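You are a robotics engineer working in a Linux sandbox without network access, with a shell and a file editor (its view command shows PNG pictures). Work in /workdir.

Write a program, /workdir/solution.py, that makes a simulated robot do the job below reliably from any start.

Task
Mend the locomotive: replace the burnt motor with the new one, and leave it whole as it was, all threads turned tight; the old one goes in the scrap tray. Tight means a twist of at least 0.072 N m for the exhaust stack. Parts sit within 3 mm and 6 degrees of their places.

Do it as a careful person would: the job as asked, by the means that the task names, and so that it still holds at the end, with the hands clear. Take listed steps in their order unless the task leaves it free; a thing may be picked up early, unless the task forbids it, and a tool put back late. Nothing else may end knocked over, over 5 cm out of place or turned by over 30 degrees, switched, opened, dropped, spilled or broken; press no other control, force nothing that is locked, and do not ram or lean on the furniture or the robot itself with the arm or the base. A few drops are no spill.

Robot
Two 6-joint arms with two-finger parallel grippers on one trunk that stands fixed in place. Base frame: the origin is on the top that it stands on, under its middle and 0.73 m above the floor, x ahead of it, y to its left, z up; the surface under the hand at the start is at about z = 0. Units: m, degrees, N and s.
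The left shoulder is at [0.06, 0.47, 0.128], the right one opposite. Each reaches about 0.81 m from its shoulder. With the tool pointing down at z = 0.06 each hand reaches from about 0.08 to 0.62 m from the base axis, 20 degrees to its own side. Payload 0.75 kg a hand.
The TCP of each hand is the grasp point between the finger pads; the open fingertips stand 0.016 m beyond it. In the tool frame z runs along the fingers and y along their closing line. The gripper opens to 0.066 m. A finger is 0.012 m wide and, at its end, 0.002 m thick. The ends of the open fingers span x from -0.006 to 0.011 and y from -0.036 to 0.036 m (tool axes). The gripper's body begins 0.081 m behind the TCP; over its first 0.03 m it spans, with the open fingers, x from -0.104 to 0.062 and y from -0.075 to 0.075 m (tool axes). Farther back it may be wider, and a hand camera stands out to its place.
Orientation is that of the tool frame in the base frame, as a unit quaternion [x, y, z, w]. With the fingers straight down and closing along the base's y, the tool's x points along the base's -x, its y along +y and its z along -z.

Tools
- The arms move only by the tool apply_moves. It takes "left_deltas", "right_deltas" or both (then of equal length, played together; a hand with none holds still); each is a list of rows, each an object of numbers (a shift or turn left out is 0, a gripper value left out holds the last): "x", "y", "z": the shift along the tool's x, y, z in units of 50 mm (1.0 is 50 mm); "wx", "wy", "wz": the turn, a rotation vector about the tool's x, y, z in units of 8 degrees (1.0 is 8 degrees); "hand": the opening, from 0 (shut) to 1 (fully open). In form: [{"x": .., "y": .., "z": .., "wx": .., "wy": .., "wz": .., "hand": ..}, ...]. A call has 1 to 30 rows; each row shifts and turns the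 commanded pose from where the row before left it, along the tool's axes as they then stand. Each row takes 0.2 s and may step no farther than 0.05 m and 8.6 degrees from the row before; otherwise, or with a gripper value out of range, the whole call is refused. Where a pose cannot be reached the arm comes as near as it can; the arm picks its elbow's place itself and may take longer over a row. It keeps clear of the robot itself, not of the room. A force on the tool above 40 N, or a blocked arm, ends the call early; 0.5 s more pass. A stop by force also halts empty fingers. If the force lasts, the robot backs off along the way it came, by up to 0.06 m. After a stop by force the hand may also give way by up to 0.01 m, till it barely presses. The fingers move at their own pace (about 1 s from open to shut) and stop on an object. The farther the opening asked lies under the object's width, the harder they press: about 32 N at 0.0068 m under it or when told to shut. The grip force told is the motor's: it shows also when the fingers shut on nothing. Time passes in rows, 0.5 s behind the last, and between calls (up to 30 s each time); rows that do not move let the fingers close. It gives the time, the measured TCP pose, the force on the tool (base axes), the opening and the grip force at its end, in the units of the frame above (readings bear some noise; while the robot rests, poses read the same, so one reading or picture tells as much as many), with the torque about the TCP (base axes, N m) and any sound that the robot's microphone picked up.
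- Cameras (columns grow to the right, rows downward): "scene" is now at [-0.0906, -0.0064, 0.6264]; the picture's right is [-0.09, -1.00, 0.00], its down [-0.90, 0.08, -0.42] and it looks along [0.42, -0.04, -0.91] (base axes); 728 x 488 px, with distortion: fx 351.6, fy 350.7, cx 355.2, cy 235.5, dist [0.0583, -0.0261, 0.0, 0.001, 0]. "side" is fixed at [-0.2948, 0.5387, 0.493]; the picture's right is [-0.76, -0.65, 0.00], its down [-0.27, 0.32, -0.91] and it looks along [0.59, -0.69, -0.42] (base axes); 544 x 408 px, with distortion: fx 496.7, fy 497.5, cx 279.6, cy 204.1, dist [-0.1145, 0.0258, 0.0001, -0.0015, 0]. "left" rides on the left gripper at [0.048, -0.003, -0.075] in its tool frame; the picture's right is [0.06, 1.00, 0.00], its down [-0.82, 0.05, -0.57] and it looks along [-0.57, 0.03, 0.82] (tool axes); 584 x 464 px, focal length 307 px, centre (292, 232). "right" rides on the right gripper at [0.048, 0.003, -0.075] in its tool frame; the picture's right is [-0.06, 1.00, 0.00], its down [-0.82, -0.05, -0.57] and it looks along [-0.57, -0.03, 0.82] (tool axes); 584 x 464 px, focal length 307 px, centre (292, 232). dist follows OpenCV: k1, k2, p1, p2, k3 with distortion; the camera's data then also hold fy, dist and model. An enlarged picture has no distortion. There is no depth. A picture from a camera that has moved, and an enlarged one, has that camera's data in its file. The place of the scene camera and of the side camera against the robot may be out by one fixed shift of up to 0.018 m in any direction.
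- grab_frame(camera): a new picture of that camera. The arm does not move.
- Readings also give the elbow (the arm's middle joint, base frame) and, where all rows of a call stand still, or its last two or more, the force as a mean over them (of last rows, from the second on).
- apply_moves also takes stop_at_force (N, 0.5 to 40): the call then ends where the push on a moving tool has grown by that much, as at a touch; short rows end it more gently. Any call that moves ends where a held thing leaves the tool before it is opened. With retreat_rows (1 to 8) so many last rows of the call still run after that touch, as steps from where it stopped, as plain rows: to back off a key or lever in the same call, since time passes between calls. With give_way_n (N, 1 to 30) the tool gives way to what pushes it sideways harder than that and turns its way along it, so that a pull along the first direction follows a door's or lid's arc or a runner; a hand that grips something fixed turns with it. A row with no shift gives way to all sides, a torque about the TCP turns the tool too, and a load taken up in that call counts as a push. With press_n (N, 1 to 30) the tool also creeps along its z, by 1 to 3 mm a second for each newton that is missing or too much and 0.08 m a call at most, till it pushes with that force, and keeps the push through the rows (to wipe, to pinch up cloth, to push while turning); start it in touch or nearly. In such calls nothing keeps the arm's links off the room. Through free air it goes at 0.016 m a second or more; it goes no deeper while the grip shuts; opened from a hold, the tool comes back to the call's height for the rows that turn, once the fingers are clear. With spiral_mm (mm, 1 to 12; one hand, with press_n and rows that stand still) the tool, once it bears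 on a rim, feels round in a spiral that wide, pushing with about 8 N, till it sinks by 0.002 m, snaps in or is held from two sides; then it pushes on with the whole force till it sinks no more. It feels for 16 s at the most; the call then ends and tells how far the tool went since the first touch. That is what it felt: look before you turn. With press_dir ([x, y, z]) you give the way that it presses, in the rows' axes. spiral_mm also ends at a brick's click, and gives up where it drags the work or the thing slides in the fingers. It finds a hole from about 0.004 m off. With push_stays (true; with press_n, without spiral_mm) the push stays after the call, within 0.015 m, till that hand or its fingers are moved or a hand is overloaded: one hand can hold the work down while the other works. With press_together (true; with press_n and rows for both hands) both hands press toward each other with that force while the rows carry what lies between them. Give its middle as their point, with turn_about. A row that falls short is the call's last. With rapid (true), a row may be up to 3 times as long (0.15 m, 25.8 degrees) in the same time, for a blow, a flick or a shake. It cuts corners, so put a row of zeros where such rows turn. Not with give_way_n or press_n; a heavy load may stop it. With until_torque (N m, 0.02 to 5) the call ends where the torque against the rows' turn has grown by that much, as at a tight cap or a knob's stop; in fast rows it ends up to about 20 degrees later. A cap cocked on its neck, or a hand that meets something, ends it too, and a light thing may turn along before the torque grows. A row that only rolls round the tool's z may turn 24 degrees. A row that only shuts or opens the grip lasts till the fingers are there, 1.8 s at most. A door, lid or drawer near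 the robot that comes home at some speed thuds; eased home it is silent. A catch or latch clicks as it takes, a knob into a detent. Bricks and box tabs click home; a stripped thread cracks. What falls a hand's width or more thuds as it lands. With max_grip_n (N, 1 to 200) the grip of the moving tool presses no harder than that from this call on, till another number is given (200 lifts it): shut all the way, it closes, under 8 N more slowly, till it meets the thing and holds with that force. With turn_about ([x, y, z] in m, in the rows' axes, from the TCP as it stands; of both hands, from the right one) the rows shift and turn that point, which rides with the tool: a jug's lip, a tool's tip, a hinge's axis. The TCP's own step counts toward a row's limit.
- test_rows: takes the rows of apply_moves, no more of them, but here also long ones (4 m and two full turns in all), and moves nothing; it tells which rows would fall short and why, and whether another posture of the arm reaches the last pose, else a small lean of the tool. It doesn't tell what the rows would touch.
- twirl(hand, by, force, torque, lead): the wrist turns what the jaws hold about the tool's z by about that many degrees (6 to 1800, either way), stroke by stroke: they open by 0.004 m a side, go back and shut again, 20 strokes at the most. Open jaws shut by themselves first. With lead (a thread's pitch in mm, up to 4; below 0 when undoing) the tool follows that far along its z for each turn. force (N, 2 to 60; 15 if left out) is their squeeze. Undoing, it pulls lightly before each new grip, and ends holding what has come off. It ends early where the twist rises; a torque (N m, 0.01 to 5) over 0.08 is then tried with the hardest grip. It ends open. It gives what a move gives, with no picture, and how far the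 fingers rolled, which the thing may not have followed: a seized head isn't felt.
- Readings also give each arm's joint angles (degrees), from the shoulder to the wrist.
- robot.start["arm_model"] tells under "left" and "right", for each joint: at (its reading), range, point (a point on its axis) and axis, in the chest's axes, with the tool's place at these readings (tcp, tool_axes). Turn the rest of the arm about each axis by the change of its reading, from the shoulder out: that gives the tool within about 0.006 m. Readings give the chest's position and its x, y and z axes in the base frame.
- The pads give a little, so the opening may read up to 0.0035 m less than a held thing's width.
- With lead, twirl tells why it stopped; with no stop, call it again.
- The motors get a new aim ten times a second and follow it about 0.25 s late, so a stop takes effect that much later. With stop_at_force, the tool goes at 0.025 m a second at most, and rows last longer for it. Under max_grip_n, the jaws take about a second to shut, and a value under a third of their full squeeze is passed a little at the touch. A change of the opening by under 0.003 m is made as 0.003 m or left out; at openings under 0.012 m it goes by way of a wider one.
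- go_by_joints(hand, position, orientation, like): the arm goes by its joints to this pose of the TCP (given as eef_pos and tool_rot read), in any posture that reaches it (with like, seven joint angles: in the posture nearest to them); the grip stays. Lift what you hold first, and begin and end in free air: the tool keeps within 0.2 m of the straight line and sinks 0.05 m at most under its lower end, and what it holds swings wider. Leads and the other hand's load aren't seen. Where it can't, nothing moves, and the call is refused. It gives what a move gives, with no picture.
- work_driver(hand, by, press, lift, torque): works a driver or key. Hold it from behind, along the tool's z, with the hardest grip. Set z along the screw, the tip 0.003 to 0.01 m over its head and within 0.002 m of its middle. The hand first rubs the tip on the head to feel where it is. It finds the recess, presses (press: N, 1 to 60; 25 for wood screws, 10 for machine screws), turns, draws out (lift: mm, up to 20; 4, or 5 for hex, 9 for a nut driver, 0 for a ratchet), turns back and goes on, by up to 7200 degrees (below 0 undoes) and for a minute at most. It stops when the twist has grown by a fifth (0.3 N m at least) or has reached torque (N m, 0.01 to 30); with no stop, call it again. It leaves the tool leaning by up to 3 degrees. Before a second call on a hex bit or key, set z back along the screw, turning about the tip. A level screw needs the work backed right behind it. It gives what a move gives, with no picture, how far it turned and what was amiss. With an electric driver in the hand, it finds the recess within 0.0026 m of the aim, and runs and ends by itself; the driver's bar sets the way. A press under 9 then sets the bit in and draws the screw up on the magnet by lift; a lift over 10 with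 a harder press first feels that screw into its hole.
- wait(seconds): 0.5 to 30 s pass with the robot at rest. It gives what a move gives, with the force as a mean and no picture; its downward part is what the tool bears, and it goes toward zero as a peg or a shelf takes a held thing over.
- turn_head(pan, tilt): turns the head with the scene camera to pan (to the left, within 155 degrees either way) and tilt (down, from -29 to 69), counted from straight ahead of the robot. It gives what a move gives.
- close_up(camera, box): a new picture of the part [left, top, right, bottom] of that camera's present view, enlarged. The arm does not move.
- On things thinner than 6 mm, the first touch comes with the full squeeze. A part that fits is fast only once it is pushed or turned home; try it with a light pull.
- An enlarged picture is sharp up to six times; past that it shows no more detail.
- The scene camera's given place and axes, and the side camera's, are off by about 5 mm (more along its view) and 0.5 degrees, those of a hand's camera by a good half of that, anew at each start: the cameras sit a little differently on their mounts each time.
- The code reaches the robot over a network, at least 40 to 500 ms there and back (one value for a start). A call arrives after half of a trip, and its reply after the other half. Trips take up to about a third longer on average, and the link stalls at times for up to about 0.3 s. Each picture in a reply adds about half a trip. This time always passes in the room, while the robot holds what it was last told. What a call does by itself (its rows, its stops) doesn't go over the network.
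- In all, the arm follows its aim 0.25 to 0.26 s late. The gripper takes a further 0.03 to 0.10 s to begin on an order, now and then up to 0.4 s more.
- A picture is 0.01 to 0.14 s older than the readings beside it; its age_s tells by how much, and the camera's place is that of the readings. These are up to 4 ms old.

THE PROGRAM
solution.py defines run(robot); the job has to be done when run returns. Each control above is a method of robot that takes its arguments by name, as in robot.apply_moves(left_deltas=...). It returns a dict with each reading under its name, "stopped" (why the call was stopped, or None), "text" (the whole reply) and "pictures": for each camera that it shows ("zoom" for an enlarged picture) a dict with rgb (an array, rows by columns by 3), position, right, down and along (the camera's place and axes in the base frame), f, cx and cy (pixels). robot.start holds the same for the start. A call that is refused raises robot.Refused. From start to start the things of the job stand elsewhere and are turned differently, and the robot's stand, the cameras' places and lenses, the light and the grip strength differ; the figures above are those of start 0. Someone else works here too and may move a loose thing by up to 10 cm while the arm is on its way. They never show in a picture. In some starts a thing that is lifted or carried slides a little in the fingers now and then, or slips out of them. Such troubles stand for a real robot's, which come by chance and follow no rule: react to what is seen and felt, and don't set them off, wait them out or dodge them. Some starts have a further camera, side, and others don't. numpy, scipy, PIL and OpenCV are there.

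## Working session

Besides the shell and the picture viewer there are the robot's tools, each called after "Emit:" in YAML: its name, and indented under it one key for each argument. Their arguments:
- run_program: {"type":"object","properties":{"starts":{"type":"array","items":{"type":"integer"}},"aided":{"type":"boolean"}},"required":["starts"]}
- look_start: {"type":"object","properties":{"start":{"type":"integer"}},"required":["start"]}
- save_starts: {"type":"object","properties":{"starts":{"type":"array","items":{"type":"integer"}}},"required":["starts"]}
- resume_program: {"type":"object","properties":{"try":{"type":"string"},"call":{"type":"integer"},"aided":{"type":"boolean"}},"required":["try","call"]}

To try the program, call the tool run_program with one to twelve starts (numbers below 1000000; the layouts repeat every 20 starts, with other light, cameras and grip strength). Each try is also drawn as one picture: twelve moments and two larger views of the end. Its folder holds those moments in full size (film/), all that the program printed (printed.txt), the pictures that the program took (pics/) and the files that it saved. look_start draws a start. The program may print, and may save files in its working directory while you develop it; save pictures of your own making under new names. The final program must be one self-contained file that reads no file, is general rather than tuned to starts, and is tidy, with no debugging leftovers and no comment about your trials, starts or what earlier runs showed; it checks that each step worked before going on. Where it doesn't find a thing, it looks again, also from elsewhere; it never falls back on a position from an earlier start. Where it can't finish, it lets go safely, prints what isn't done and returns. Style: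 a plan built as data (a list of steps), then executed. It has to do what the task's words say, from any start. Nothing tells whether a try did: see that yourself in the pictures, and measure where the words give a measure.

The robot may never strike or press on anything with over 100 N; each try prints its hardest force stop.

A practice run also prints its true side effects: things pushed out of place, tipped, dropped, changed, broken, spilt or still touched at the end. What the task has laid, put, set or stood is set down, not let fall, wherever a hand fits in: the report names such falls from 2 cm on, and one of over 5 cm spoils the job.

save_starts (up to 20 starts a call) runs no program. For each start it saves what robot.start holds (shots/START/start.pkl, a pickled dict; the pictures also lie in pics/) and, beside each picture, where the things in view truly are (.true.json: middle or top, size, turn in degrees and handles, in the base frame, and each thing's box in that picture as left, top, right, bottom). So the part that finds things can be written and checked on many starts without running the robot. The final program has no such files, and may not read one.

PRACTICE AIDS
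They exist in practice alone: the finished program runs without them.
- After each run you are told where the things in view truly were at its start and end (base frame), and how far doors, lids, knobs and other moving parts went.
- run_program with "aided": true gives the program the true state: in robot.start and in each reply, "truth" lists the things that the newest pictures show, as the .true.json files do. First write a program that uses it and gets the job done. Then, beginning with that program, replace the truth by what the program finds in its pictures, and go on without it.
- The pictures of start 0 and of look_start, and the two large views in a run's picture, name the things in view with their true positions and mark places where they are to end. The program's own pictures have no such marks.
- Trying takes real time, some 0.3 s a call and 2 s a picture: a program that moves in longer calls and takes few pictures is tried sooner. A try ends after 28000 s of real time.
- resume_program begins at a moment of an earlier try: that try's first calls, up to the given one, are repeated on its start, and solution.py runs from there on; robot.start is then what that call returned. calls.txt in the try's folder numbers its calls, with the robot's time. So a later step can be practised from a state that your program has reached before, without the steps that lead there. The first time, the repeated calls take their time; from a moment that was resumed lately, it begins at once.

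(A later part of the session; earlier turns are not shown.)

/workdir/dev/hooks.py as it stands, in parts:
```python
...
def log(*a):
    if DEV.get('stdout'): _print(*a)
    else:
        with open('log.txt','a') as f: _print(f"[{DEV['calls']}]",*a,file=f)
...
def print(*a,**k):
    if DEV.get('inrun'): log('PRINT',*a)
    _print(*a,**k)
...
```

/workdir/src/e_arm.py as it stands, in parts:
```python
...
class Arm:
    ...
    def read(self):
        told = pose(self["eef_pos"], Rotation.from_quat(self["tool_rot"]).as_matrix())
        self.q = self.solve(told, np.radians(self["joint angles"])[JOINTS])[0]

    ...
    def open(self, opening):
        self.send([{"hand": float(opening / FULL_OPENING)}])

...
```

```bash
cd /workdir/runs; awk -F'[][]' '$2>=262 && $2<=625' 035_start6/log.txt | grep -v "settle\|choose" | cut -c1-200 | head -170
```

```text
[262]    L055 l motor s=0.91 c=0.49 v=4.9 d=[ 0.2 -0.3 -0.1 -0.1  0.   0.1] T[390   0  11]y-89t0
[262]   reach_for right new motor
[264]    L056 l motor s=0.87 c=0.45 v=4.9 d=[ 0.   0.4  0.   0.1 -0.  -0.2] T[390   0  11]y-89t0
[273]    shut 0.027 20.8
[274]   lift right
[276]    L057 l motor s=0.90 c=0.55 v=4.5 d=[-0.2  0.  -0.3  0.1  0.1 -0.1] T[391   3  36]y-89t0
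[276]    L058 l motor s=0.90 c=0.55 v=4.4 d=[-0.2  0.  -0.3  0.1  0.1 -0.1] T[391   3  36]y-89t0
[276]   offer right
[278]    L059 l motor s=0.91 c=0.63 v=4.4 d=[ 0.1  0.   0.3 -0.1  0.   0. ] T[228 -71  81]y-74t1
[278]    L060 l motor s=0.91 c=0.63 v=4.4 d=[ 0.1  0.   0.3 -0.1 -0.   0. ] T[228 -71  81]y-74t1
[278]    L061 l locomot s=0.79 c=0.74 v=2.7 d=[-0.   0.1  0.2  0.  -0.1 -0.1] T[223 -54  56]y-74t0
[280]    L062 l motor s=0.92 c=0.63 v=4.4 d=[-0.  -0.   0.  -0.1  0.   0. ] T[227 -70  57]y-74t0
[280]    L063 l motor s=0.92 c=0.63 v=4.4 d=[-0.  -0.   0.  -0.1  0.   0. ] T[227 -70  57]y-74t0
[280]    L064 l locomot s=0.76 c=0.46 v=3.0 d=[-0.4 -0.1  0.1 -0.  -0.   0. ] T[223 -54  56]y-74t0
[293]    lower None 72.5/0 69.4/-1 69.1/1 68.6/2 68.1/5 67.7/5 65.6/6 65.2/8 65.1/9
[293]    over_seat 1.8 [-0.9  1.3  1.8 -0.  -0.4  0. ]
[293]   release right
[296]   confirm right new motor
[298]    L065 l locomot s=0.81 c=0.82 v=6.7 d=[ 0.  -0.6 -0.   0.   0.  -0. ] T[223 -54  56]y-74t0
[298]    L066 l motor s=0.83 c=0.72 v=4.4 d=[ 0.1  1.   2.  -0.3  0.3  0.1] T[228 -67  52]y-74t7
[298] === STEP 8 press the motor clip home sim 725.2 real 1588 pics 60
[298]   find right motor clip
[300]    L067 l clip s=0.77 c=0.99 v=13.1 d=[-0.3  0.8 -0.2 -0.1 -0.   0.2] T[ 220 -237   15]y-58t0
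[300]   reach_for right motor clip
[302]    L068 l clip s=0.85 c=0.99 v=13.0 d=[ 0.3  0.  -0.1 -0.1  0.1  0. ] T[ 220 -237   15]y-58t0
[305]    shut 0.044 26.7
[306]   lift right
[308]    L069 l clip s=0.85 c=0.90 v=12.5 d=[-0.2  0.1 -0.4  0.2  0.  -0.3] T[ 218 -239   45]y-59t0
[308]    L070 l clip s=0.85 c=0.90 v=12.5 d=[-0.2  0.1 -0.4  0.2  0.  -0.3] T[ 218 -239   45]y-59t0
[308]   offer right
[310]    L071 l clip s=0.86 c=0.96 v=12.4 d=[ 0. -0.  0. -0.  0.  0.] T[230 -76  84]y-74t1
[310]    L072 l clip s=0.86 c=0.96 v=12.4 d=[ 0. -0.  0. -0.  0.  0.] T[230 -76  84]y-74t1
[310]    L073 l locomot s=0.86 c=0.69 v=2.4 d=[ 0.2  0.6 -0.   0.  -0.1  0. ] T[223 -54  56]y-74t0
[312]    L074 l clip s=0.88 c=0.96 v=12.4 d=[-0.  0.  0.  0.  0. -0.] T[229 -75  64]y-74t0
[312]    L075 l clip s=0.88 c=0.96 v=12.4 d=[-0.  0.  0.  0.  0. -0.] T[229 -75  64]y-74t0
[312]    L076 l locomot s=0.83 c=0.66 v=2.5 d=[ 0.1  0.1 -0.1 -0.  -0.1 -0.1] T[223 -54  56]y-74t0
[322]    lower None 79.0/2 77.2/2 74.3/0 73.5/4 73.0/5 72.7/7 72.6/9
[322]    over_seat 3.9 [ 0.1  0.   3.9 -0.2 -0.4  0.2]
[324]    L077 l clip s=0.87 c=0.96 v=12.4 d=[-0.   0.   0.   0.   0.1  0. ] T[229 -75  59]y-74t0
[324]    L078 l clip s=0.87 c=0.96 v=12.4 d=[-0.   0.   0.   0.   0.1  0. ] T[229 -75  59]y-74t0
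[324]    L079 l locomot s=0.76 c=0.62 v=2.6 d=[ 0.1 -0.3 -0.3 -0.  -0.2  0.1] T[223 -54  56]y-74t0
[337]    lower None 80.6/-1 80.0/0 77.8/0 76.7/2 74.5/1 73.2/2 73.0/4 73.0/7 72.9/9
[337]    over_seat 4.5 [-0.4  0.1  4.5 -0.  -0.4  0.2]
[339]    L080 l clip s=0.86 c=0.95 v=12.4 d=[-0.   0.   0.  -0.   0.1 -0. ] T[230 -75  65]y-74t1
[339]    L081 l clip s=0.86 c=0.95 v=12.4 d=[-0.   0.   0.  -0.   0.1 -0. ] T[230 -75  65]y-74t1
[339]    L082 l locomot s=0.83 c=0.65 v=2.5 d=[-0.3  0.2  0.1 -0.  -0.2 -0. ] T[223 -54  56]y-74t0
[347]    lower None 80.2/1 78.8/2 77.2/2 74.0/0 73.9/4 73.7/5 72.9/8
[347]    over_seat 4.4 [ 0.6  0.4  4.4 -0.2 -0.3 -0.1]
[347] PRINT Trying to press the motor clip home: the motor clip does not go into its seat.
[347]   recover right
[348]   park right
[348]   spot [ 230. -245.    0.    0.    0.  -60.]
[358]    lower None 39.1/2 37.6/2 35.9/3 34.1/3 32.2/3 31.1/5 31.0/11 31.0/15
[358]   release right
[361]   find right locomotive
[363]    L083 l locomot s=0.69 c=0.76 v=8.9 d=[ 0.3 -0.4  0.3  0.1  0.   0. ] T[223 -54  56]y-74t0
[363]   confirm right new motor
[365]    L084 l locomot s=0.80 c=0.82 v=6.6 d=[-0.4  0.1 -0.1  0.   0.1 -0. ] T[223 -54  56]y-74t0
[365]    L085 l motor s=0.80 c=0.71 v=4.4 d=[ 0.5  1.1  1.6 -0.3  0.3 -0.1] T[228 -67  52]y-75t7
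[365]   find right motor clip
[367]    L086 l clip s=0.74 c=0.99 v=13.1 d=[ 0.2  0.1 -0.2 -0.   0.2  0.1] T[ 221 -239   15]y-59t0
[367]   reach_for right motor clip
[369]    L087 l clip s=0.83 c=0.99 v=13.0 d=[ 0.3  0.2 -0.2 -0.1  0.   0. ] T[ 221 -239   15]y-59t0
[371]    shut 0.044 26.7
[372]   lift right
[374]    L088 l clip s=0.85 c=0.92 v=12.4 d=[-0.2  0.1  0.   0.1  0.2 -0.4] T[ 220 -240   44]y-59t0
[374]    L089 l clip s=0.85 c=0.92 v=12.4 d=[-0.2  0.1  0.   0.1  0.2 -0.4] T[ 220 -240   44]y-59t0
[374]   offer right
[376]    L090 l clip s=0.84 c=0.97 v=12.5 d=[ 0. -0.  0. -0.  0.  0.] T[230 -77  82]y-74t0
[376]    L091 l clip s=0.84 c=0.97 v=12.5 d=[ 0. -0.  0. -0.  0.  0.] T[230 -77  82]y-74t0
[376]    L092 l locomot s=0.87 c=0.70 v=2.4 d=[ 0.4  0.4  0.   0.1 -0.1  0. ] T[223 -54  56]y-74t0
[378]    L093 l clip s=0.86 c=0.95 v=12.4 d=[-0.  0. -0. -0.  0. -0.] T[230 -74  65]y-74t0
[378]    L094 l clip s=0.86 c=0.95 v=12.4 d=[-0.  0. -0. -0.  0. -0.] T[230 -74  65]y-74t0
[378]    L095 l locomot s=0.84 c=0.65 v=2.5 d=[ 0.2 -0.2 -0.1 -0.  -0.2 -0. ] T[223 -54  56]y-74t0
[387]    lower None 80.9/4 77.4/2 74.5/1 74.4/6 74.4/6 74.3/8 74.2/9
[387]    over_seat 4.1 [ 0.   0.5  4.1  0.  -0.3 -0.2]
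[389]    L096 l clip s=0.86 c=0.96 v=12.4 d=[-0.  -0.   0.   0.   0.1  0. ] T[229 -75  60]y-74t0
[389]    L097 l clip s=0.86 c=0.96 v=12.4 d=[-0.  -0.   0.   0.   0.1  0. ] T[229 -75  60]y-74t0
[389]    L098 l locomot s=0.85 c=0.63 v=2.7 d=[-0.2  0.2  0.3 -0.  -0.1 -0. ] T[223 -54  56]y-74t0
[401]    lower None 82.4/3 79.7/2 79.5/3 76.1/1 75.8/2 75.5/4 75.2/8 75.0/9
[401]    over_seat 4.7 [ 0.5 -0.2  4.7  0.1 -0.2  0.1]
[403]    L099 l clip s=0.86 c=0.96 v=12.4 d=[-0.1 -0.   0.  -0.   0.2  0. ] T[230 -75  65]y-74t1
[403]    L100 l clip s=0.86 c=0.96 v=12.4 d=[-0.1 -0.   0.  -0.   0.2  0. ] T[230 -75  65]y-74t1
[403]    L101 l locomot s=0.85 c=0.65 v=2.5 d=[-0.  -0.2  0.  -0.1 -0.1 -0. ] T[223 -54  56]y-74t0
[411]    lower None 81.2/-0 79.8/2 76.4/-0 76.3/2 75.8/4 75.5/6 75.2/7
[411]    over_seat 4.9 [ 0.8  0.1  4.9 -0.1 -0.1  0.1]
[411] PRINT Trying to press the motor clip home: the motor clip does not go into its seat.
[411]   recover right
[412]   park right
[412]   spot [ 230. -245.    0.    0.    0.  -60.]
[421]    lower None 40.0/1 38.1/2 35.9/2 33.7/2 32.6/3 32.6/8 32.5/12
[421]   release right
[424]   find right locomotive
[426]    L102 l locomot s=0.67 c=0.74 v=8.9 d=[-0.1 -0.5 -0.3 -0.   0.   0. ] T[223 -54  56]y-74t0
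[426]   confirm right new motor
[428]    L103 l locomot s=0.79 c=0.82 v=6.6 d=[-0.1  0.2  0.2  0.1  0.  -0. ] T[223 -54  56]y-74t0
[428]    L104 l motor s=0.75 c=0.71 v=4.3 d=[ 0.6  1.1  1.6 -0.3  0.3 -0. ] T[228 -67  52]y-75t7
[428]   find right motor clip
[430]    L105 l clip s=0.75 c=0.99 v=13.1 d=[-0.1  0.3 -0.3 -0.1  0.1  0.4] T[ 221 -239   15]y-58t0
[430]   reach_for right motor clip
[432]    L106 l clip s=0.84 c=0.98 v=13.0 d=[-0.1  0.1 -0.2 -0.1  0.1 -0.2] T[ 221 -239   15]y-58t0
[434]    shut 0.044 26.9
[435]   lift right
[437]    L107 l clip s=0.87 c=0.93 v=12.3 d=[-0.1  0.1  0.   0.3  0.  -0.2] T[ 225 -236   48]y-58t1
[437]    L108 l clip s=0.87 c=0.93 v=12.3 d=[-0.1  0.1  0.   0.3  0.  -0.2] T[ 225 -236   48]y-58t1
[437]   offer right
[439]    L109 l clip s=0.82 c=0.97 v=12.4 d=[0. 0. 0. 0. 0. 0.] T[227 -76  84]y-74t0
[439]    L110 l clip s=0.82 c=0.97 v=12.4 d=[0. 0. 0. 0. 0. 0.] T[227 -76  84]y-74t0
[439]    L111 l locomot s=0.87 c=0.69 v=2.5 d=[-0.1  0.3 -0.1 -0.  -0.1  0. ] T[223 -54  56]y-74t0
[441]    L112 l clip s=0.85 c=0.95 v=12.4 d=[-0. -0. -0. -0.  0.  0.] T[228 -75  64]y-74t0
[441]    L113 l clip s=0.85 c=0.95 v=12.4 d=[-0. -0. -0. -0.  0.  0.] T[228 -75  64]y-74t0
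[441]    L114 l locomot s=0.83 c=0.66 v=2.5 d=[ 0.2  0.3 -0.1  0.1 -0.2 -0. ] T[223 -54  56]y-74t0
[449]    lower None 80.3/1 78.1/0 75.8/1 75.8/7 75.7/8
[449]    over_seat 5.4 [-0.4  0.5  5.4 -0.  -0.2  0. ]
[451]    L115 l clip s=0.86 c=0.96 v=12.4 d=[ 0. -0.  0. -0. -0.  0.] T[229 -74  62]y-74t0
[451]    L116 l clip s=0.86 c=0.96 v=12.4 d=[ 0. -0.  0. -0. -0.  0.] T[229 -74  62]y-74t0
[451]    L117 l locomot s=0.85 c=0.66 v=2.5 d=[ 0.1 -0.1  0.1 -0.  -0.1 -0.1] T[223 -54  56]y-74t0
[461]    lower None 77.9/3 75.6/2 74.6/6 74.5/8 74.4/8 74.4/11
[461]    over_seat 4.1 [ 0.4 -0.   4.1  0.1 -0.3 -0.1]
[463]    L118 l clip s=0.86 c=0.96 v=12.4 d=[-0.  -0.   0.  -0.   0.1 -0. ] T[229 -73  65]y-74t1
[463]    L119 l clip s=0.86 c=0.96 v=12.4 d=[-0.  -0.   0.  -0.   0.1 -0. ] T[229 -73  65]y-74t1
[463]    L120 l locomot s=0.85 c=0.67 v=2.5 d=[ 0.1 -0.1 -0.   0.  -0.1 -0. ] T[223 -54  56]y-74t0
[472]    lower None 79.3/1 76.6/2 76.3/3 75.7/4 75.6/10
[472]    over_seat 5.3 [ 0.9 -0.3  5.3 -0.1 -0.1  0. ]
[472] PRINT Trying to press the motor clip home: the motor clip does not go into its seat.
[472]   recover right
[473]   park right
[473]   spot [ 230. -245.    0.    0.    0.  -60.]
[482]    lower None 39.5/1 38.0/1 36.0/2 34.4/2 33.0/4 32.9/8 32.8/12
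[482]   release right
[485]   find right locomotive
[487]    L121 l locomot s=0.67 c=0.77 v=8.9 d=[-0.2 -0.5  0.2 -0.   0.   0.1] T[223 -54  56]y-74t0
[487]   confirm right new motor
[489]    L122 l locomot s=0.79 c=0.82 v=6.6 d=[ 0.1 -0.1 -0.1 -0.  -0.  -0. ] T[223 -54  56]y-74t0
[489]    L123 l motor s=0.83 c=0.70 v=4.3 d=[ 0.7  1.1  1.9 -0.2  0.8 -0.2] T[228 -68  52]y-75t7
[489]   find right motor clip
[491]    L124 l clip s=0.75 c=0.99 v=13.1 d=[ 0.3  0.8 -0.3 -0.1 -0.   0.2] T[ 222 -239   15]y-58t0
[491]   reach_for right motor clip
[493]    L125 l clip s=0.83 c=0.99 v=13.0 d=[-0.2  0.5 -0.3 -0.   0.  -0.1] T[ 222 -239   15]y-58t0
[497]    shut 0.044 26.7
[498]   lift right
[500]    L126 l clip s=0.85 c=0.92 v=12.4 d=[ 0.5  0.1 -0.2  0.1  0.1 -0.3] T[ 222 -239   46]y-58t0
[500]    L127 l clip s=0.85 c=0.92 v=12.4 d=[ 0.5  0.1 -0.2  0.1  0.1 -0.3] T[ 222 -239   46]y-58t0
[500]   offer right
[502]    L128 l clip s=0.84 c=0.97 v=12.4 d=[0. 0. 0. 0. 0. 0.] T[227 -78  83]y-75t1
[502]    L129 l clip s=0.84 c=0.97 v=12.4 d=[0. 0. 0. 0. 0. 0.] T[227 -78  83]y-75t1
[502]    L130 l locomot s=0.86 c=0.70 v=2.4 d=[ 0.2  0.5 -0.2 -0.1 -0.2  0. ] T[223 -54  56]y-74t0
[504]    L131 l clip s=0.86 c=0.96 v=12.4 d=[-0. -0. -0. -0.  0.  0.] T[229 -74  64]y-74t0
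[504]    L132 l clip s=0.85 c=0.96 v=12.4 d=[-0. -0. -0. -0.  0.  0.] T[229 -74  64]y-74t0
[504]    L133 l locomot s=0.83 c=0.65 v=2.4 d=[-0.   0.4  0.1 -0.  -0.2 -0.1] T[223 -54  56]y-74t0
[519]    lower None 78.3/-0 78.1/2 75.3/2 75.1/6 73.6/3 70.5/3 70.4/3 70.2/8 70.1/8 70.0/12
[519]    over_seat 0.8 [ 0.2  0.2  0.8 -0.3 -0.7 -0.2]
[523] TEXT apply_moves ['heard: snap']
[523]    press True 69.7/12 69.7/15 69.6/16 68.9/19
[523]   release right
[526]   confirm right motor clip
[528]    L134 l locomot s=0.87 c=0.78 v=4.8 d=[ 0.2 -0.9  0.   0.  -0.   0.1] T[223 -54  56]y-74t0
[528]    L135 l clip s=0.69 c=1.00 v=13.2 d=[ 0.3  0.   0.5  0.1 -0.3 -0.2] T[229 -75  53]y-75t0
[528] === STEP 9 fit the battery pack sim 1150.5 real 2465 pics 93
[528] WILL DROP after 131
[528]   find right battery pack
[530]    L136 l pack s=0.98 c=0.85 v=8.0 d=[-0.1  0.1  0.2 -0.  -0.1  0. ] T[  99 -107    8]y-89t0
[530]   reach_for right battery pack
[532]    L137 l pack s=0.99 c=0.84 v=8.0 d=[ 0.2  0.1 -0.4  0.1 -0.2 -0. ] T[  99 -107    8]y-89t0
[536]    shut 0.0311 16.1
[537]   lift right
[539]    L138 l pack s=0.98 c=0.81 v=7.4 d=[-0.8 -0.   0.3 -0.5 -0.  -0.1] T[ 102 -111   32]y-88t1
[539]    L139 l pack s=0.98 c=0.81 v=7.4 d=[-0.8 -0.   0.3 -0.5 -0.  -0.1] T[ 102 -111   32]y-88t1
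[539]   offer right
[541] INJECTED battery pack [ 152.8 -101.9   84.5    0.5   -1.1  -84.9] w 0.0
```

```bash
cd /workdir/runs; awk -F'[][]' '$2>=541 && $2<=680' 035_start6/log.txt | grep -v "settle" | cut -c1-200 | head -80; ls -d 0*_start* | cut -d_ -f1 | sort | uniq -c | tail -14
```

```text
[541] INJECTED battery pack [ 152.8 -101.9   84.5    0.5   -1.1  -84.9] w 0.0
[541] PRINT Trying to fit the battery pack: the right hand was stopped: the held thing left the tool.
[541]   recover right
[543]    shut 0.0 0.2
[545]   find right locomotive
[547]    L140 l locomot s=0.75 c=0.89 v=9.0 d=[-0.4  0.2  0.1  0.1  0.1  0.1] T[223 -54  56]y-74t0
[547]   find right battery pack
[547]   hunt right battery pack
[554]   H03 study battery pack lead [ 152.7 -101.3    0. ] score 0.97 mid [ 156. -116.    8.] down [-0.  0. -1.] T[ 143 -109    8]y-82t0 51s
[554]   choose battery pack right w 32 pt [ 2. -0. 10.] tool down [-0. -0.  1.] part down [-0.  0. -1.] rest [-0. -0. -1.] usual
[554]   reach_for right battery pack
[556]    L141 l pack s=0.97 c=0.82 v=8.0 d=[ 0.6  0.1 -0.2  0.1 -0.2  0.1] T[ 143 -109    8]y-82t0
[558]    shut 0.0311 17.9
[559]   lift right
[561]    L142 l pack s=0.98 c=0.81 v=7.4 d=[-0.7  0.  -0.2 -0.   0.1 -0.1] T[ 140 -110   32]y-83t1
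[561]    L143 l pack s=0.98 c=0.81 v=7.4 d=[-0.7  0.  -0.2  0.   0.1 -0.1] T[ 140 -110   32]y-83t1
[561]   park right
[561]   spot [ 110. -110.    0.    0.    0.  -90.]
[571]    lower None 30.5/2 28.1/0 26.5/2 25.5/3 22.4/1 22.2/4 21.7/7 21.6/9
[571]   release right
[574]   confirm right motor clip
[576]    L144 l locomot s=0.86 c=0.77 v=4.9 d=[ 0.3 -0.   0.   0.1 -0.  -0.1] T[223 -54  56]y-74t0
[576]    L145 l clip s=0.74 c=1.00 v=13.3 d=[-2.5 -0.5 -3.5  0.4  3.1 -0.4] T[229 -75  53]y-75t0
[576] PRINT Trying to fit the battery pack: the motor clip does not sit right.
[576]   recover right
[579]   find right locomotive
[581]    L146 l locomot s=0.86 c=0.78 v=4.8 d=[-0.1 -0.1 -0.2  0.1 -0.   0. ] T[223 -54  56]y-74t0
[581]   find right motor clip
[581]   hunt right motor clip
[588]   H04 study motor clip lead [240.9 -82.6  34.3] score 0.73 mid [241. -84.  53.] down [-0.  0. -1.] T[229 -75  53]y-75t0 55s
[590]   O04 T[229 -75  53]y-75t0
[592]   O05 T[229 -75  53]y-75t0
[595]   O06 T[229 -75  53]y-75t0
[595]   spots [ 111. -107.   15.] [292.  25.   0.] [ 498. -316.    0.] [460. -25.   0.] [226. 143.   0.] [ -78. -261.    0.] [ 472. -190.    0.] [512. 104.   0.]
[602]   H05 study motor clip lead [ 111.2 -107.    15.4] score 0.00 mid [ 128. -105.   50.] down [-0.93 -0.26  0.27] T[229 -75  53]y-75t0 32s
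[610]   H06 study motor clip lead [291.6  25.4   0. ] score 0.00 mid [266.   8.  28.] down [-0.25 -0.97 -0.05] T[229 -75  53]y-75t0 29s
[610]   choose motor clip right w 45 pt [ 2. -0. 20.] tool down [-0. -0.  1.] part down [-0.  0. -1.] rest [-0. -0. -1.] usual
[610]   reach_for right motor clip
[612]    L147 l clip s=0.76 c=0.99 v=13.0 d=[ 1.   0.8 -0.2 -0.  -0.1 -0.1] T[229 -75  53]y-75t0
[618]    shut 0.044 26.6
[618]    over_seat 0.1 [ 0.1  0.3  0.1 -0.4 -0.1 -0.2]
[619] MOVED diesel locomotive [0.223, -0.054, 0.056] -75.0 -> [0.221, -0.059, 0.057] -75.0 2
[620]    L148 l locomot s=0.77 c=0.50 v=2.8 d=[ 5.5 -3.6  1.6 -0.9 -1.5 -0.2] T[221 -59  57]y-75t2
[620]    over_seat 0.1 [ 0.3 -0.1  0.1 -0.3  0.2  0.1]
[621] MOVED diesel locomotive [0.221, -0.059, 0.057] -75.0 -> [0.223, -0.056, 0.056] -75.0 0
[621] PRINT Trying to fit the battery pack: the motor clip does not come off.
[621]   recover right
[624]   find right locomotive
[626]    L149 l locomot s=0.76 c=0.91 v=9.2 d=[ 1.2 -1.3  0.   0.2  0.1 -0.3] T[222 -56  56]y-75t0
[626]   confirm right motor clip
[628]    L150 l locomot s=0.86 c=0.79 v=4.8 d=[-0.2 -0.   0.2  0.1  0.1  0.1] T[222 -56  56]y-75t0
[628]    L151 l clip s=0.72 c=1.00 v=13.3 d=[ 0.3 -0.1  0.5 -0.2 -0.2 -0.2] T[228 -77  53]y-75t0
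[628]   choose battery pack right w 32 pt [ 2. -0. 10.] tool down [-0.03 -0.    1.  ] part down [-0.03  0.   -1.  ] rest [-0. -0. -1.] usual
[628]   find right battery pack
[630]    L152 l pack s=0.97 c=0.84 v=8.0 d=[ 0.1  0.1  0.1  0.  -0.2  0.1] T[  98 -106    8]y-89t0
[630]   choose battery pack right w 32 pt [ 2. -0. 10.] tool down [-0.  0.  1.] part down [-0. -0. -1.] rest [-0. -0. -1.] usual
[630]   reach_for right battery pack
[632]    L153 l pack s=0.99 c=0.84 v=8.0 d=[-0.4  0.  -0.1  0.1 -0.1 -0.1] T[  98 -106    8]y-89t0
[634]    shut 0.0311 15.9
[635]   lift right
[637]    L154 l pack s=0.96 c=0.79 v=7.4 d=[ 0.7  0.   0.1  0.1 -0.4 -0.1] T[  98 -111   36]y-89t1
[637]    L155 l pack s=0.96 c=0.79 v=7.4 d=[ 0.7  0.   0.1  0.1 -0.4 -0.1] T[  98 -111   36]y-89t1
[637]   offer right
[639]    L156 l pack s=0.98 c=0.91 v=7.4 d=[-0.1  0.   0.2  0.1  0.3 -0. ] T[225 -78 101]y-74t0
[639]    L157 l pack s=0.98 c=0.91 v=7.4 d=[-0.1  0.   0.2  0.1  0.3 -0. ] T[225 -78 101]y-74t0
[639]    L158 l locomot s=0.75 c=0.70 v=3.2 d=[ 0.7  0.   0.1 -0.  -0.1  0. ] T[222 -56  56]y-75t0
[641]    L159 l pack s=0.98 c=0.90 v=7.4 d=[ 0.   0.   0.   0.1 -0.1  0. ] T[228 -76  80]y-75t1
[641]    L160 l pack s=0.98 c=0.90 v=7.4 d=[ 0.   0.   0.   0.1 -0.1  0. ] T[228 -76  80]y-75t1
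[641]    L161 l locomot s=0.81 c=0.70 v=3.0 d=[-0.1  0.3 -0.1 -0.  -0.1 -0.1] T[222 -56  56]y-75t0
[650]    lower None 90.8/1 90.4/3 87.4/0 86.5/3 86.0/3 86.0/7 85.8/8
[650]    over_seat -0.3 [ 0.1 -0.4 -0.3 -0.4 -0.6  0.1]
[650]   release right
[653]   confirm right battery pack
[655]    L162 l locomot s=0.78 c=0.87 v=6.9 d=[ 0.2 -0.6 -0.1  0.  -0.   0. ] T[222 -56  56]y-75t0
[655]    L163 l pack s=0.89 c=0.97 v=7.6 d=[ 0.  -0.6  0.2 -0.3 -0.1  0.1] T[228 -77  72]y-75t0
[655] === STEP 10 fit the bonnet sim 1581.7 real 3218 pics 126
[655]   choose engine bonnet right w 56 pt [ 3. -0. 32.] tool down [-0.01 -0.02  1.  ] part down [-0.01  0.02 -1.  ] rest [-0. -0. -1.] usual
[655]   find right engine bonnet
[657]    L164 l bonnet s=0.91 c=0.92 v=2.4 d=[ 0.  -0.  -0.1 -0.1  0.2  0.1] T[ 368 -128   27]y-89t0
[657]   choose engine bonnet right w 56 pt [ 3. -0. 32.] tool down [ 0. -0.  1.] part down [ 0.  0. -1.] rest [-0. -0. -1.] usual
      3 022
      3 023
      1 024
      1 025
      1 026
      1 027
      1 028
      3 029
      1 030
      1 031
      1 032
     12 033
      8 034
     12 035
```

```bash
cd /workdir/runs; cat > /workdir/dev/seats.py <<'EOF'
import sys,glob,re
for part in ('new motor','motor clip','battery pack','engine bonnet','exhaust stack'):
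  print('==',part)
  for f in sorted(sum([glob.glob(f'/workdir/runs/{r}_start*/log.txt') for r in sys.argv[1:]],[])):
    L=open(f).read().split('\n')
    for i,l in enumerate(L):
        if 'confirm right '+part in l and any('over_seat' in x for x in L[i-6:i]):
            os_=[x for x in L[i-6:i] if 'over_seat' in x][-1].split('over_seat')[1]
            lo=[x for x in L[i-7:i] if ' lower ' in x]
            fit=L[i+2]
            print(f.split('/')[3], os_.ljust(44), re.sub(r'.* l \w+ ','',fit)[:100])
EOF
python /workdir/dev/seats.py 031 032 033 034 035
```

```text
== new motor
033_start1  0.4 [ 0.1 -0.6  0.4 -0.2 -0.7  0.1]         s=0.99 c=0.79 v=0.80 d=[ 0.  -1.   1.   0.1  0.   0.1] T[162 -70  49]y-85t0
033_start10  1.7 [ 0.7  0.3  1.7 -0.4 -0.7  0.1]         s=0.80 c=0.72 v=0.79 d=[ 0.8  0.2  0.7  0.1 -0.1  0.1] T[324 -95  49]y-127t0
033_start11  0.2 [ 0.6 -0.7  0.2 -0.3 -0.6  0.2]         s=0.86 c=0.81 v=0.79 d=[ 0.4 -0.5  1.   0.2  0.1  0.3] T[328 -35  49]y-103t0
033_start13  2.2 [ 0.7 -0.4  2.2 -1.   0.1 -0.3]         s=0.97 c=0.68 v=0.78 d=[ 0.5 -1.1  0.8 -0.1  0.2  0. ] T[ 411 -109   49]y-56t0
033_start14  0.7 [-0.1 -1.   0.7  0.3 -0.3  0.1]         s=0.83 c=0.86 v=0.81 d=[ 0.4 -0.6  1.5  0.1  0.1  0. ] T[206  -6  49]y-155t0
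033_start15  0.2 [ 0.  -0.8  0.2 -0.1 -0.4 -0.2]         s=0.96 c=0.74 v=0.79 d=[-0.2 -1.   0.9 -0.1  0.  -0.2] T[296 -70  49]y-73t0
033_start5  0.4 [ 0.7 -0.9  0.4 -0.2 -0.4 -0.1]         s=0.97 c=0.61 v=0.79 d=[ 0.7 -0.8  1.3 -0.   0.1 -0.2] T[161 -90  49]y-80t0
033_start6  -0.2 [-0.2  1.5 -0.2 -0.2 -0.7 -0.1]        s=0.96 c=0.71 v=0.80 d=[-0.   1.1  1.3 -0.4 -0.1  0.1] T[230 -68  49]y-74t0
033_start7  1.5 [ 0.3  0.   1.5 -0.1 -0.4  0.1]         s=0.87 c=0.82 v=0.80 d=[ 0.7 -0.1  0.8 -0.2  0.1  0.3] T[214 -70  49]y-119t0
033_start8  2.0 [ 0.6  1.1  2.  -0.3  0.1 -0.2]         s=0.93 c=0.70 v=0.79 d=[ 0.7  0.8  1.2 -0.9  0.1  0.3] T[225 -18  49]y-13t0
033_start9  0.5 [ 0.1 -0.3  0.5  0.3 -1.  -0.1]         s=0.87 c=0.77 v=0.81 d=[-0.1 -0.6  1.1 -0.3 -0.2  0.1] T[ 188 -100   49]y-98t0
035_start0  0.4 [ 0.2 -1.4  0.4  0.  -0.8 -0. ]         s=0.97 c=0.79 v=4.4 d=[ 0.7 -0.9  1.2  0.1  0.3  0. ] T[225 -48  49]y-67t0
035_start1  0.4 [ 0.5  0.5  0.4  0.1 -0.7 -0.4]         s=0.98 c=0.76 v=4.2 d=[ 0.7  0.6  0.8  0.  -0.2 -0.1] T[164 -71  49]y-85t0
035_start10  1.0 [ 1.   0.4  1.   0.2 -0.4  0.1]         s=0.87 c=0.66 v=4.3 d=[ 0.7 -0.   1.4  0.1  0.3  0.1] T[325 -96  49]y-127t0
035_start11  0.6 [ 0.5 -0.2  0.6 -0.8 -0.1  0. ]         s=0.88 c=0.82 v=4.4 d=[-0.1 -0.9  1.1  0.1  0.   0.1] T[328 -35  49]y-103t0
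035_start2  1.0 [-0.3 -0.4  1.  -0.3 -0.4 -0. ]         s=0.96 c=0.72 v=4.4 d=[-0.2 -0.1  0.7 -0.  -0.  -0. ] T[188 -80  49]y-70t0
035_start3  0.6 [ 0.4 -0.6  0.6  0.7 -0.6  0.4]         s=0.89 c=0.81 v=4.4 d=[ 0.1 -0.5  1.2 -0.3 -0.2  0.3] T[241 -51  49]y-115t0
035_start6  1.8 [-0.9  1.3  1.8 -0.  -0.4  0. ]         s=0.83 c=0.72 v=4.4 d=[ 0.1  1.   2.  -0.3  0.3  0.1] T[228 -67  52]y-74t7
035_start7  0.3 [ 0.5  0.1  0.3  0.8 -0.6  0.1]         s=0.87 c=0.77 v=4.4 d=[ 0.6  1.1  0.7 -0.3  0.1  0.1] T[214 -71  49]y-119t0
035_start9  1.2 [ 0.3 -0.   1.2  0.5 -0.4  0. ]         s=0.87 c=0.78 v=4.4 d=[ 0.4 -0.8  0.9 -0.4  0.1  0.1] T[ 186 -101   49]y-99t0
== motor clip
033_start1  0.7 [ 0.6 -0.1  0.7  0.1 -0.8  0. ]         s=0.72 c=0.99 v=0.81 d=[ 0.2 -0.1  0.2 -0.1 -0.   0.1] T[164 -78  53]y-85t0
033_start10  1.5 [-0.3 -0.1  1.5  0.2 -0.6  0.3]         s=0.60 c=0.99 v=0.81 d=[ 0.6 -0.1  1.  -0.3 -0.4 -0.1] T[ 320 -100   53]y-127t0
033_start11  0.9 [ 0.3 -0.3  0.9 -0.5 -0.4 -0. ]         s=0.69 c=0.96 v=0.82 d=[-0.2 -0.   1.1  0.1  2.5 -0. ] T[327 -42  53]y-103t0
033_start13  1.3 [ 0.1  0.5  1.3 -0.9 -0.1  0.1]         s=0.75 c=0.97 v=0.82 d=[-0.4  0.   0.8  0.   2.8  0.1] T[ 416 -114   53]y-56t0
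033_start14  1.0 [ 0.3  0.3  1.   0.4 -0.6  0.1]         s=0.60 c=0.99 v=0.82 d=[ 0.1 -0.2  1.6 -0.1  2.3  0. ] T[199 -10  53]y-155t0
033_start15  0.4 [ 0.   0.1  0.4 -0.7 -0.2 -0.1]         s=0.79 c=1.00 v=0.82 d=[ 0.2  0.   0.3 -0.  -0.  -0.1] T[299 -77  53]y-73t0
033_start5  0.9 [ 0.3 -0.7  0.9 -0.1 -0.6 -0. ]         s=0.74 c=0.99 v=0.81 d=[ 0.4 -0.   0.5  0.1 -0.3  0.2] T[163 -97  53]y-79t0
033_start6  0.5 [ 0.2  0.3  0.5 -0.4 -0.5  0. ]         s=0.75 c=1.00 v=0.82 d=[ 0.4 -0.   0.6 -0.1 -0.4  0.1] T[231 -76  53]y-74t0
033_start8  0.6 [-0.3 -0.7  0.6 -0.6  0.3 -0.1]         s=0.71 c=0.99 v=0.82 d=[-0.1 -0.1  1.1 -0.1  2.5  0.2] T[231 -21  53]y-13t0
033_start9  0.9 [ 0.1  0.1  0.9 -0.2 -0.5  0.1]         s=0.69 c=1.00 v=0.82 d=[-0.3 -0.   0.8 -0.   2.2  0.1] T[ 187 -108   53]y-98t0
035_start0  0.9 [-0.3 -0.3  0.9 -0.3 -0.7  0.4]         s=0.72 c=0.97 v=13.2 d=[-0.5  0.   0.8 -0.2  2.9  0.2] T[229 -54  53]y113t0
035_start1  0.7 [ 0.3 -0.2  0.7  0.3 -1.1  0.1]         s=0.67 c=1.00 v=13.1 d=[ 0.4 -0.3  0.6 -0.3 -0.4  0. ] T[164 -78  53]y-84t0
035_start10  1.3 [-0.5 -0.   1.3  0.1 -0.8 -0. ]         s=0.59 c=0.99 v=13.1 d=[ 0.5 -0.   0.8 -0.1 -0.3 -0. ] T[ 321 -101   53]y52t0
035_start11  1.4 [-0.2  0.5  1.4 -0.9 -0.3  0. ]         s=0.69 c=0.97 v=13.3 d=[-0.2 -0.1  1.1 -0.2  2.3  0.1] T[327 -42  53]y77t0
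035_start2  0.6 [ 0.1 -0.   0.6  0.1 -1.2  0.4]         s=0.80 c=1.00 v=13.2 d=[ 0.1 -0.1  0.2 -0.3  0.   0.4] T[191 -87  53]y-69t0
035_start3  0.9 [ 0.  -0.6  0.9  0.3 -0.4  0.3]         s=0.72 c=0.97 v=13.3 d=[-0.3 -0.2  1.1 -0.4  2.9  0.2] T[239 -58  53]y-115t0
035_start6  0.8 [ 0.2  0.2  0.8 -0.3 -0.7 -0.2]         s=0.69 c=1.00 v=13.2 d=[ 0.3  0.   0.5  0.1 -0.3 -0.2] T[229 -75  53]y-75t0
035_start6  0.1 [ 0.3 -0.1  0.1 -0.3  0.2  0.1]         s=0.72 c=1.00 v=13.3 d=[ 0.3 -0.1  0.5 -0.2 -0.2 -0.2] T[228 -77  53]y-75t0
035_start7  1.1 [ 0.5 -0.3  1.1  0.5 -0.6  0.3]         s=0.73 c=0.94 v=13.2 d=[-0.4  0.   0.8 -0.   2.8  0.3] T[210 -76  53]y-118t0
035_start9  1.2 [ 0.8  0.1  1.2 -0.2 -0.8  0.1]         s=0.62 c=0.99 v=13.2 d=[-0.4  0.1  0.9  0.1  2.7  0.1] T[ 186 -109   53]y-99t0
== battery pack
033_start1  0.1 [ 0.2  0.4  0.1 -0.4 -0.2 -0.3]         s=0.98 c=0.97 v=0.94 d=[ 0.3  0.3  0.2  0.3 -0.3 -0.2] T[164 -78  72]y-85t0
033_start10  0.1 [-0.2  0.5  0.1 -0.1 -0.5  0. ]         s=0.85 c=0.95 v=0.94 d=[-0.5  0.4  0.5  0.4  0.3 -0. ] T[ 321 -100   72]y-127t0
033_start11  0.1 [-0.6 -0.2  0.1 -0.4 -0.5  0.2]         s=0.84 c=0.95 v=0.94 d=[-0.2 -0.4  0.4 -0.   0.1  0.3] T[326 -42  72]y-103t0
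033_start13  0.1 [ 0.3 -0.3  0.1 -0.6 -0.1 -0.1]         s=0.96 c=0.99 v=0.94 d=[ 0.1 -0.5  0.1 -0.2  0.2  0.1] T[ 416 -114   72]y-57t0
033_start14  0.1 [-0.4  0.2  0.1  0.4 -0.5 -0. ]         s=0.93 c=0.90 v=0.94 d=[-0.3  0.6  1.3  0.2  0.3 -0. ] T[200 -10  72]y-156t0
033_start15  -0.3 [ 0.6 -0.4 -0.3 -0.4 -0.2  0. ]        s=0.98 c=0.97 v=0.94 d=[ 0.7 -0.6  0.3 -0.3  0.  -0.1] T[299 -78  72]y-73t0
033_start5  -0.3 [ 0.5 -0.2 -0.3 -0.2 -0.5  0.4]        s=0.92 c=0.97 v=0.94 d=[ 0.4 -0.2 -0.1  0.3  0.3  0.2] T[163 -98  72]y-79t0
033_start6  -0.2 [-0.6 -0.7 -0.2 -0.3 -0.3  0.1]        s=0.96 c=0.97 v=0.94 d=[-0.2 -0.7  0.7 -0.4 -0.4 -0.2] T[230 -75  72]y-74t0
033_start8  0.0 [-0.1  0.9  0.  -0.3  0.2 -0.1]         s=0.95 c=0.98 v=0.94 d=[ 0.2  0.5  0.3 -0.   0.   0.1] T[231 -20  72]y-14t0
033_start9  -0.1 [ 0.1  1.  -0.1 -0.1 -0.3  0.2]        s=0.99 c=0.93 v=0.94 d=[-0.   0.4  0.4  0.2 -0.2  0.1] T[ 187 -108   72]y-98t0
035_start0  -0.2 [ 0.  -0.2 -0.2 -0.4 -0.6  0.1]        s=0.86 c=1.00 v=7.6 d=[ 0.   0.1  0.1 -0.   0.3  0.1] T[229 -54  72]y-67t0
035_start1  0.0 [ 0.8 -0.3  0.  -0.2 -0.4  0.1]         s=0.96 c=0.98 v=7.5 d=[ 0.5 -0.4 -0.2  0.3  0.1  0.2] T[163 -78  72]y-84t0
035_start10  0.3 [-0.3  0.6  0.3 -0.2 -0.3 -0. ]         s=0.92 c=0.95 v=7.6 d=[-0.3  0.5  1.2  0.1 -0.   0. ] T[ 322 -101   72]y-128t0
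035_start11  -0.1 [-0.5  0.8 -0.1 -0.7 -0.   0. ]        s=0.94 c=0.94 v=7.6 d=[-0.3  0.4  0.7 -0.3 -0.3 -0. ] T[328 -42  72]y-104t0
035_start2  -0.3 [-0.2  0.6 -0.3 -0.2 -0.7  0.3]        s=0.99 c=0.98 v=7.6 d=[ 0.   0.5 -0.  -0.1  0.1  0.4] T[191 -87  72]y-69t0
035_start3  -0.4 [-0.7 -0.1 -0.4  0.3 -0.6 -0. ]        s=0.95 c=0.95 v=7.6 d=[-0.3  0.4  0.7  0.1 -0.2  0.1] T[239 -57  72]y-115t0
035_start6  -0.3 [ 0.1 -0.4 -0.3 -0.4 -0.6  0.1]        s=0.89 c=0.97 v=7.6 d=[ 0.  -0.6  0.2 -0.3 -0.1  0.1] T[228 -77  72]y-75t0
035_start7  -0.5 [-0.6  0.2 -0.5 -0.  -0.7 -0.1]        s=0.95 c=0.94 v=7.6 d=[-0.3  0.4  0.3 -0.1 -0.2 -0.1] T[211 -76  72]y-119t0
035_start9  -0.2 [-0.7 -0.3 -0.2 -0.7 -0.2  0. ]        s=0.98 c=0.94 v=7.6 d=[-0.5  0.5  0.1 -0.1  0.   0.1] T[ 186 -108   72]y-99t0
== engine bonnet
033_start1  0.3 [ 0.4  0.3  0.3 -0.3 -0.9 -0.1]         s=1.00 c=0.74 v=0.73 d=[ 0.4  0.5 -0.1  0.3 -0.2 -0.1] T[164 -82  65]y-85t0
033_start10  -0.1 [-0.4  0.5 -0.1  0.1 -0.4 -0.1]        s=1.00 c=0.98 v=0.77 d=[ 0.6  0.1  0.8  0.  -0.2 -0.1] T[ 318 -104   65]y-127t0
033_start11  -0.3 [ 0.2  0.2 -0.3 -0.2 -0.7  0.1]        s=0.99 c=0.82 v=0.76 d=[ 0.2  0.1  0.2  0.  -0.1  0.3] T[326 -46  65]y-103t0
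033_start13  -2.2 [ 0.8 -0.  -2.2 -1.2 -0.1 -0.4]        s=1.00 c=0.96 v=0.76 d=[ 0.2  0.1 -0.  -0.1  0.1  0.1] T[ 419 -117   65]y-57t0
033_start14  -0.1 [-0.5 -0.1 -0.1  0.5 -0.8 -0.2]        s=0.98 c=0.71 v=0.75 d=[-0.   0.1  0.5  0.3  0.3 -0.1] T[196 -11  65]y-155t0
033_start15  -0.1 [ 0.1 -0.4 -0.1 -0.4 -0.3 -0.2]        s=1.00 c=0.93 v=0.76 d=[ 0.5 -0.1  0.  -0.1 -0.4  0.1] T[301 -81  65]y-73t0
033_start5  -0.5 [-0.3 -0.6 -0.5 -0.2 -0.5 -0. ]        s=1.00 c=0.99 v=0.75 d=[ 0.3  0.1  0.1 -0.  -0.1  0.2] T[ 164 -102   65]y-79t0
033_start6  -0.4 [ 0.4 -0.6 -0.4 -0.4 -0.5 -0. ]        s=0.99 c=0.94 v=0.76 d=[ 0.5 -0.3  0.2  0.  -0.3  0. ] T[232 -80  65]y-74t0
033_start9  0.4 [ 1.5  0.2  0.4 -0.3 -0.9 -0. ]         s=1.00 c=0.81 v=0.75 d=[ 0.2  0.6 -0.   0.1 -0.1 -0. ] T[ 187 -113   65]y-98t0
035_start0  -0.4 [-0.1 -0.7 -0.4 -0.9 -0.6 -0.2]        s=1.00 c=0.90 v=1.8 d=[ 0.3  0.1  0.  -0.  -0.1  0. ] T[231 -58  65]y-67t0
035_start1  -0.2 [ 0.3 -0.3 -0.2  0.1 -1.4 -0. ]        s=0.96 c=0.73 v=1.8 d=[ 0.1 -0.3 -0.   0.1  0.   0. ] T[164 -82  65]y-84t0
035_start10  0.0 [ 0.8 -0.   0.   0.  -1.1 -0. ]         s=0.96 c=0.99 v=1.9 d=[0.4 0.2 0.8 0.1 0.1 0.1] T[ 318 -104   65]y-127t0
035_start11  -0.5 [-0.6  0.1 -0.5 -0.2 -0.4  0.2]        s=0.98 c=0.91 v=1.8 d=[ 0.4 -0.3  0.2  0.1 -0.4  0. ] T[326 -46  65]y-104t0
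035_start2  0.0 [ 0.2  0.2  0.  -0.9 -0.  -0.3]         s=0.98 c=0.96 v=1.8 d=[-0.4  0.  -0.3 -0.   0.2 -0.4] T[192 -91  65]y-70t0
035_start3  -0.2 [ 1.4  0.1 -0.2 -0.3 -1.1 -0.1]        s=0.99 c=0.80 v=1.8 d=[-0.1  0.4  0.4  0.   0.1 -0.1] T[237 -61  65]y-115t0
035_start6  -0.1 [ 0.1 -0.3 -0.1 -0.7 -0.8 -0.1]        s=0.99 c=0.95 v=1.8 d=[ 0.4  0.1  0.2 -0.1 -0.2  0. ] T[230 -81  65]y-74t0
035_start7  -0.2 [-0.1  0.3 -0.2  0.2 -0.8  0. ]        s=1.00 c=0.79 v=1.9 d=[-0.1  0.3 -0.2 -0.   0.3 -0. ] T[208 -80  65]y-119t0
035_start9  0.3 [ 1.2 -0.1  0.3 -0.1 -1.  -0.1]         s=0.96 c=0.77 v=1.8 d=[ 0.2 -0.   0.1  0.1  0.  -0.3] T[ 185 -113   65]y-99t0
== exhaust stack
033_start1  3.6 [ 0.2 -0.4  3.6 -0.2 -0.4  0.2]         s=0.95 c=0.77 v=0.89 d=[-0.4  0.1  1.2 -0.  -0.1  0. ] T[ 167 -124  114]y79t0
033_start10  3.0 [-0.6 -0.1  3.  -0.1 -0.3  0. ]         s=0.85 c=0.84 v=0.89 d=[-0.2 -0.3  0.2 -0.4 -0.  -0.1] T[ 292 -137  114]y6t0
033_start11  3.1 [ 1.1  0.2  3.1 -0.1 -0.4 -0. ]         s=0.93 c=0.72 v=0.90 d=[ 0.  -0.3  1.1 -0.3 -0.4  0. ] T[316 -87 114]y62t0
033_start13  3.3 [-0.3 -0.2  3.3  0.1 -0.2  0.2]         s=0.96 c=0.76 v=0.88 d=[ 0.   0.   1.1 -0.1  0.   0.1] T[ 441 -153  114]y168t0
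033_start14  2.9 [ 0.2 -0.9  2.9  0.4 -0.3  0.1]         s=0.83 c=0.80 v=0.88 d=[-0.2 -0.3  0.3 -0.3  0.1  0.1] T[157 -28 114]y-59t0
033_start15  3.7 [-0.3 -0.6  3.7 -0.1 -0.3  0. ]         s=0.91 c=0.84 v=0.89 d=[ 0.2  0.1  1.  -0.2  0.   0. ] T[ 313 -122  114]y122t0
033_start5  3.3 [ 0.  -0.1  3.3 -0.1 -0.3  0.1]         s=0.95 c=0.82 v=0.89 d=[ 0.1 -0.1  1.1  0.  -0.1 -0.1] T[ 171 -143  114]y85t0
033_start6  3.6 [ 0.6 -0.   3.6 -0.2 -0.1 -0.1]         s=0.90 c=0.88 v=0.87 d=[-0.   0.3  1.  -0.1 -0.1 -0.1] T[ 243 -121  114]y120t0
033_start9  3.4 [-0.4  0.8  3.4  0.1 -0.3 -0.1]         s=0.95 c=0.71 v=0.89 d=[-0.1  0.2  0.9 -0.3 -0.  -0.2] T[ 181 -154  114]y65t0
035_start0  3.7 [ 0.7 -1.2  3.7 -0.4 -0.4 -0.3]         s=0.92 c=0.82 v=2.4 d=[-0.1  0.4  1.  -0.3 -0.1  0.1] T[246 -97 114]y127t0
035_start1  3.3 [-1.2 -0.6  3.3 -0.3 -0.   0.4]         s=0.99 c=0.81 v=2.3 d=[ 0.1  0.2  1.3 -0.2 -0.2  0.1] T[ 167 -123  114]y80t0
035_start10  3.1 [-0.9 -0.9  3.1 -0.2 -0.9 -0.2]         s=0.86 c=0.89 v=2.6 d=[-0.1 -0.4  0.2 -0.3 -0.3  0.1] T[ 292 -137  114]y7t0
035_start11  3.0 [-1.   0.5  3.  -0.3 -0.6  0.3]         s=0.93 c=0.80 v=2.7 d=[ 0.   0.1  1.1 -0.2 -0.5  0.1] T[316 -87 114]y62t0
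035_start2  3.4 [-0.8 -0.3  3.4 -0.2 -0.5 -0.1]         s=0.93 c=0.76 v=2.6 d=[ 0.1 -0.1  1.2 -0.1 -0.2 -0. ] T[ 206 -130  114]y125t0
035_start3  2.9 [-0.1 -0.4  2.9 -0.2 -0.6  0.2]         s=0.98 c=0.87 v=2.6 d=[ 0.1 -0.2  1.1 -0.2 -0.3 -0. ] T[219 -99 114]y20t0
035_start6  3.3 [-0.4 -0.5  3.3 -0.4 -0.2  0.2]         s=0.92 c=0.76 v=2.5 d=[-0.1 -0.4  0.5 -0.3 -0.3 -0.1] T[ 240 -122  114]y119t0
035_start9  5.0 [ 1.6 -0.9  5.  -0.2 -0.4  0.2]         s=0.13 c=0.06 v=2.2 BAD d=[-0.5  0.2  0.   0.2  0.4  0. ] T[ 145 -291   10]y-34t90
035_start9  3.3 [-0.6 -0.5  3.3 -1.1 -0.  -0.4]         s=0.93 c=0.72 v=2.2 d=[-0.   0.1  1.2 -0.4 -0.1 -0.1] T[ 178 -154  114]y125t0
```

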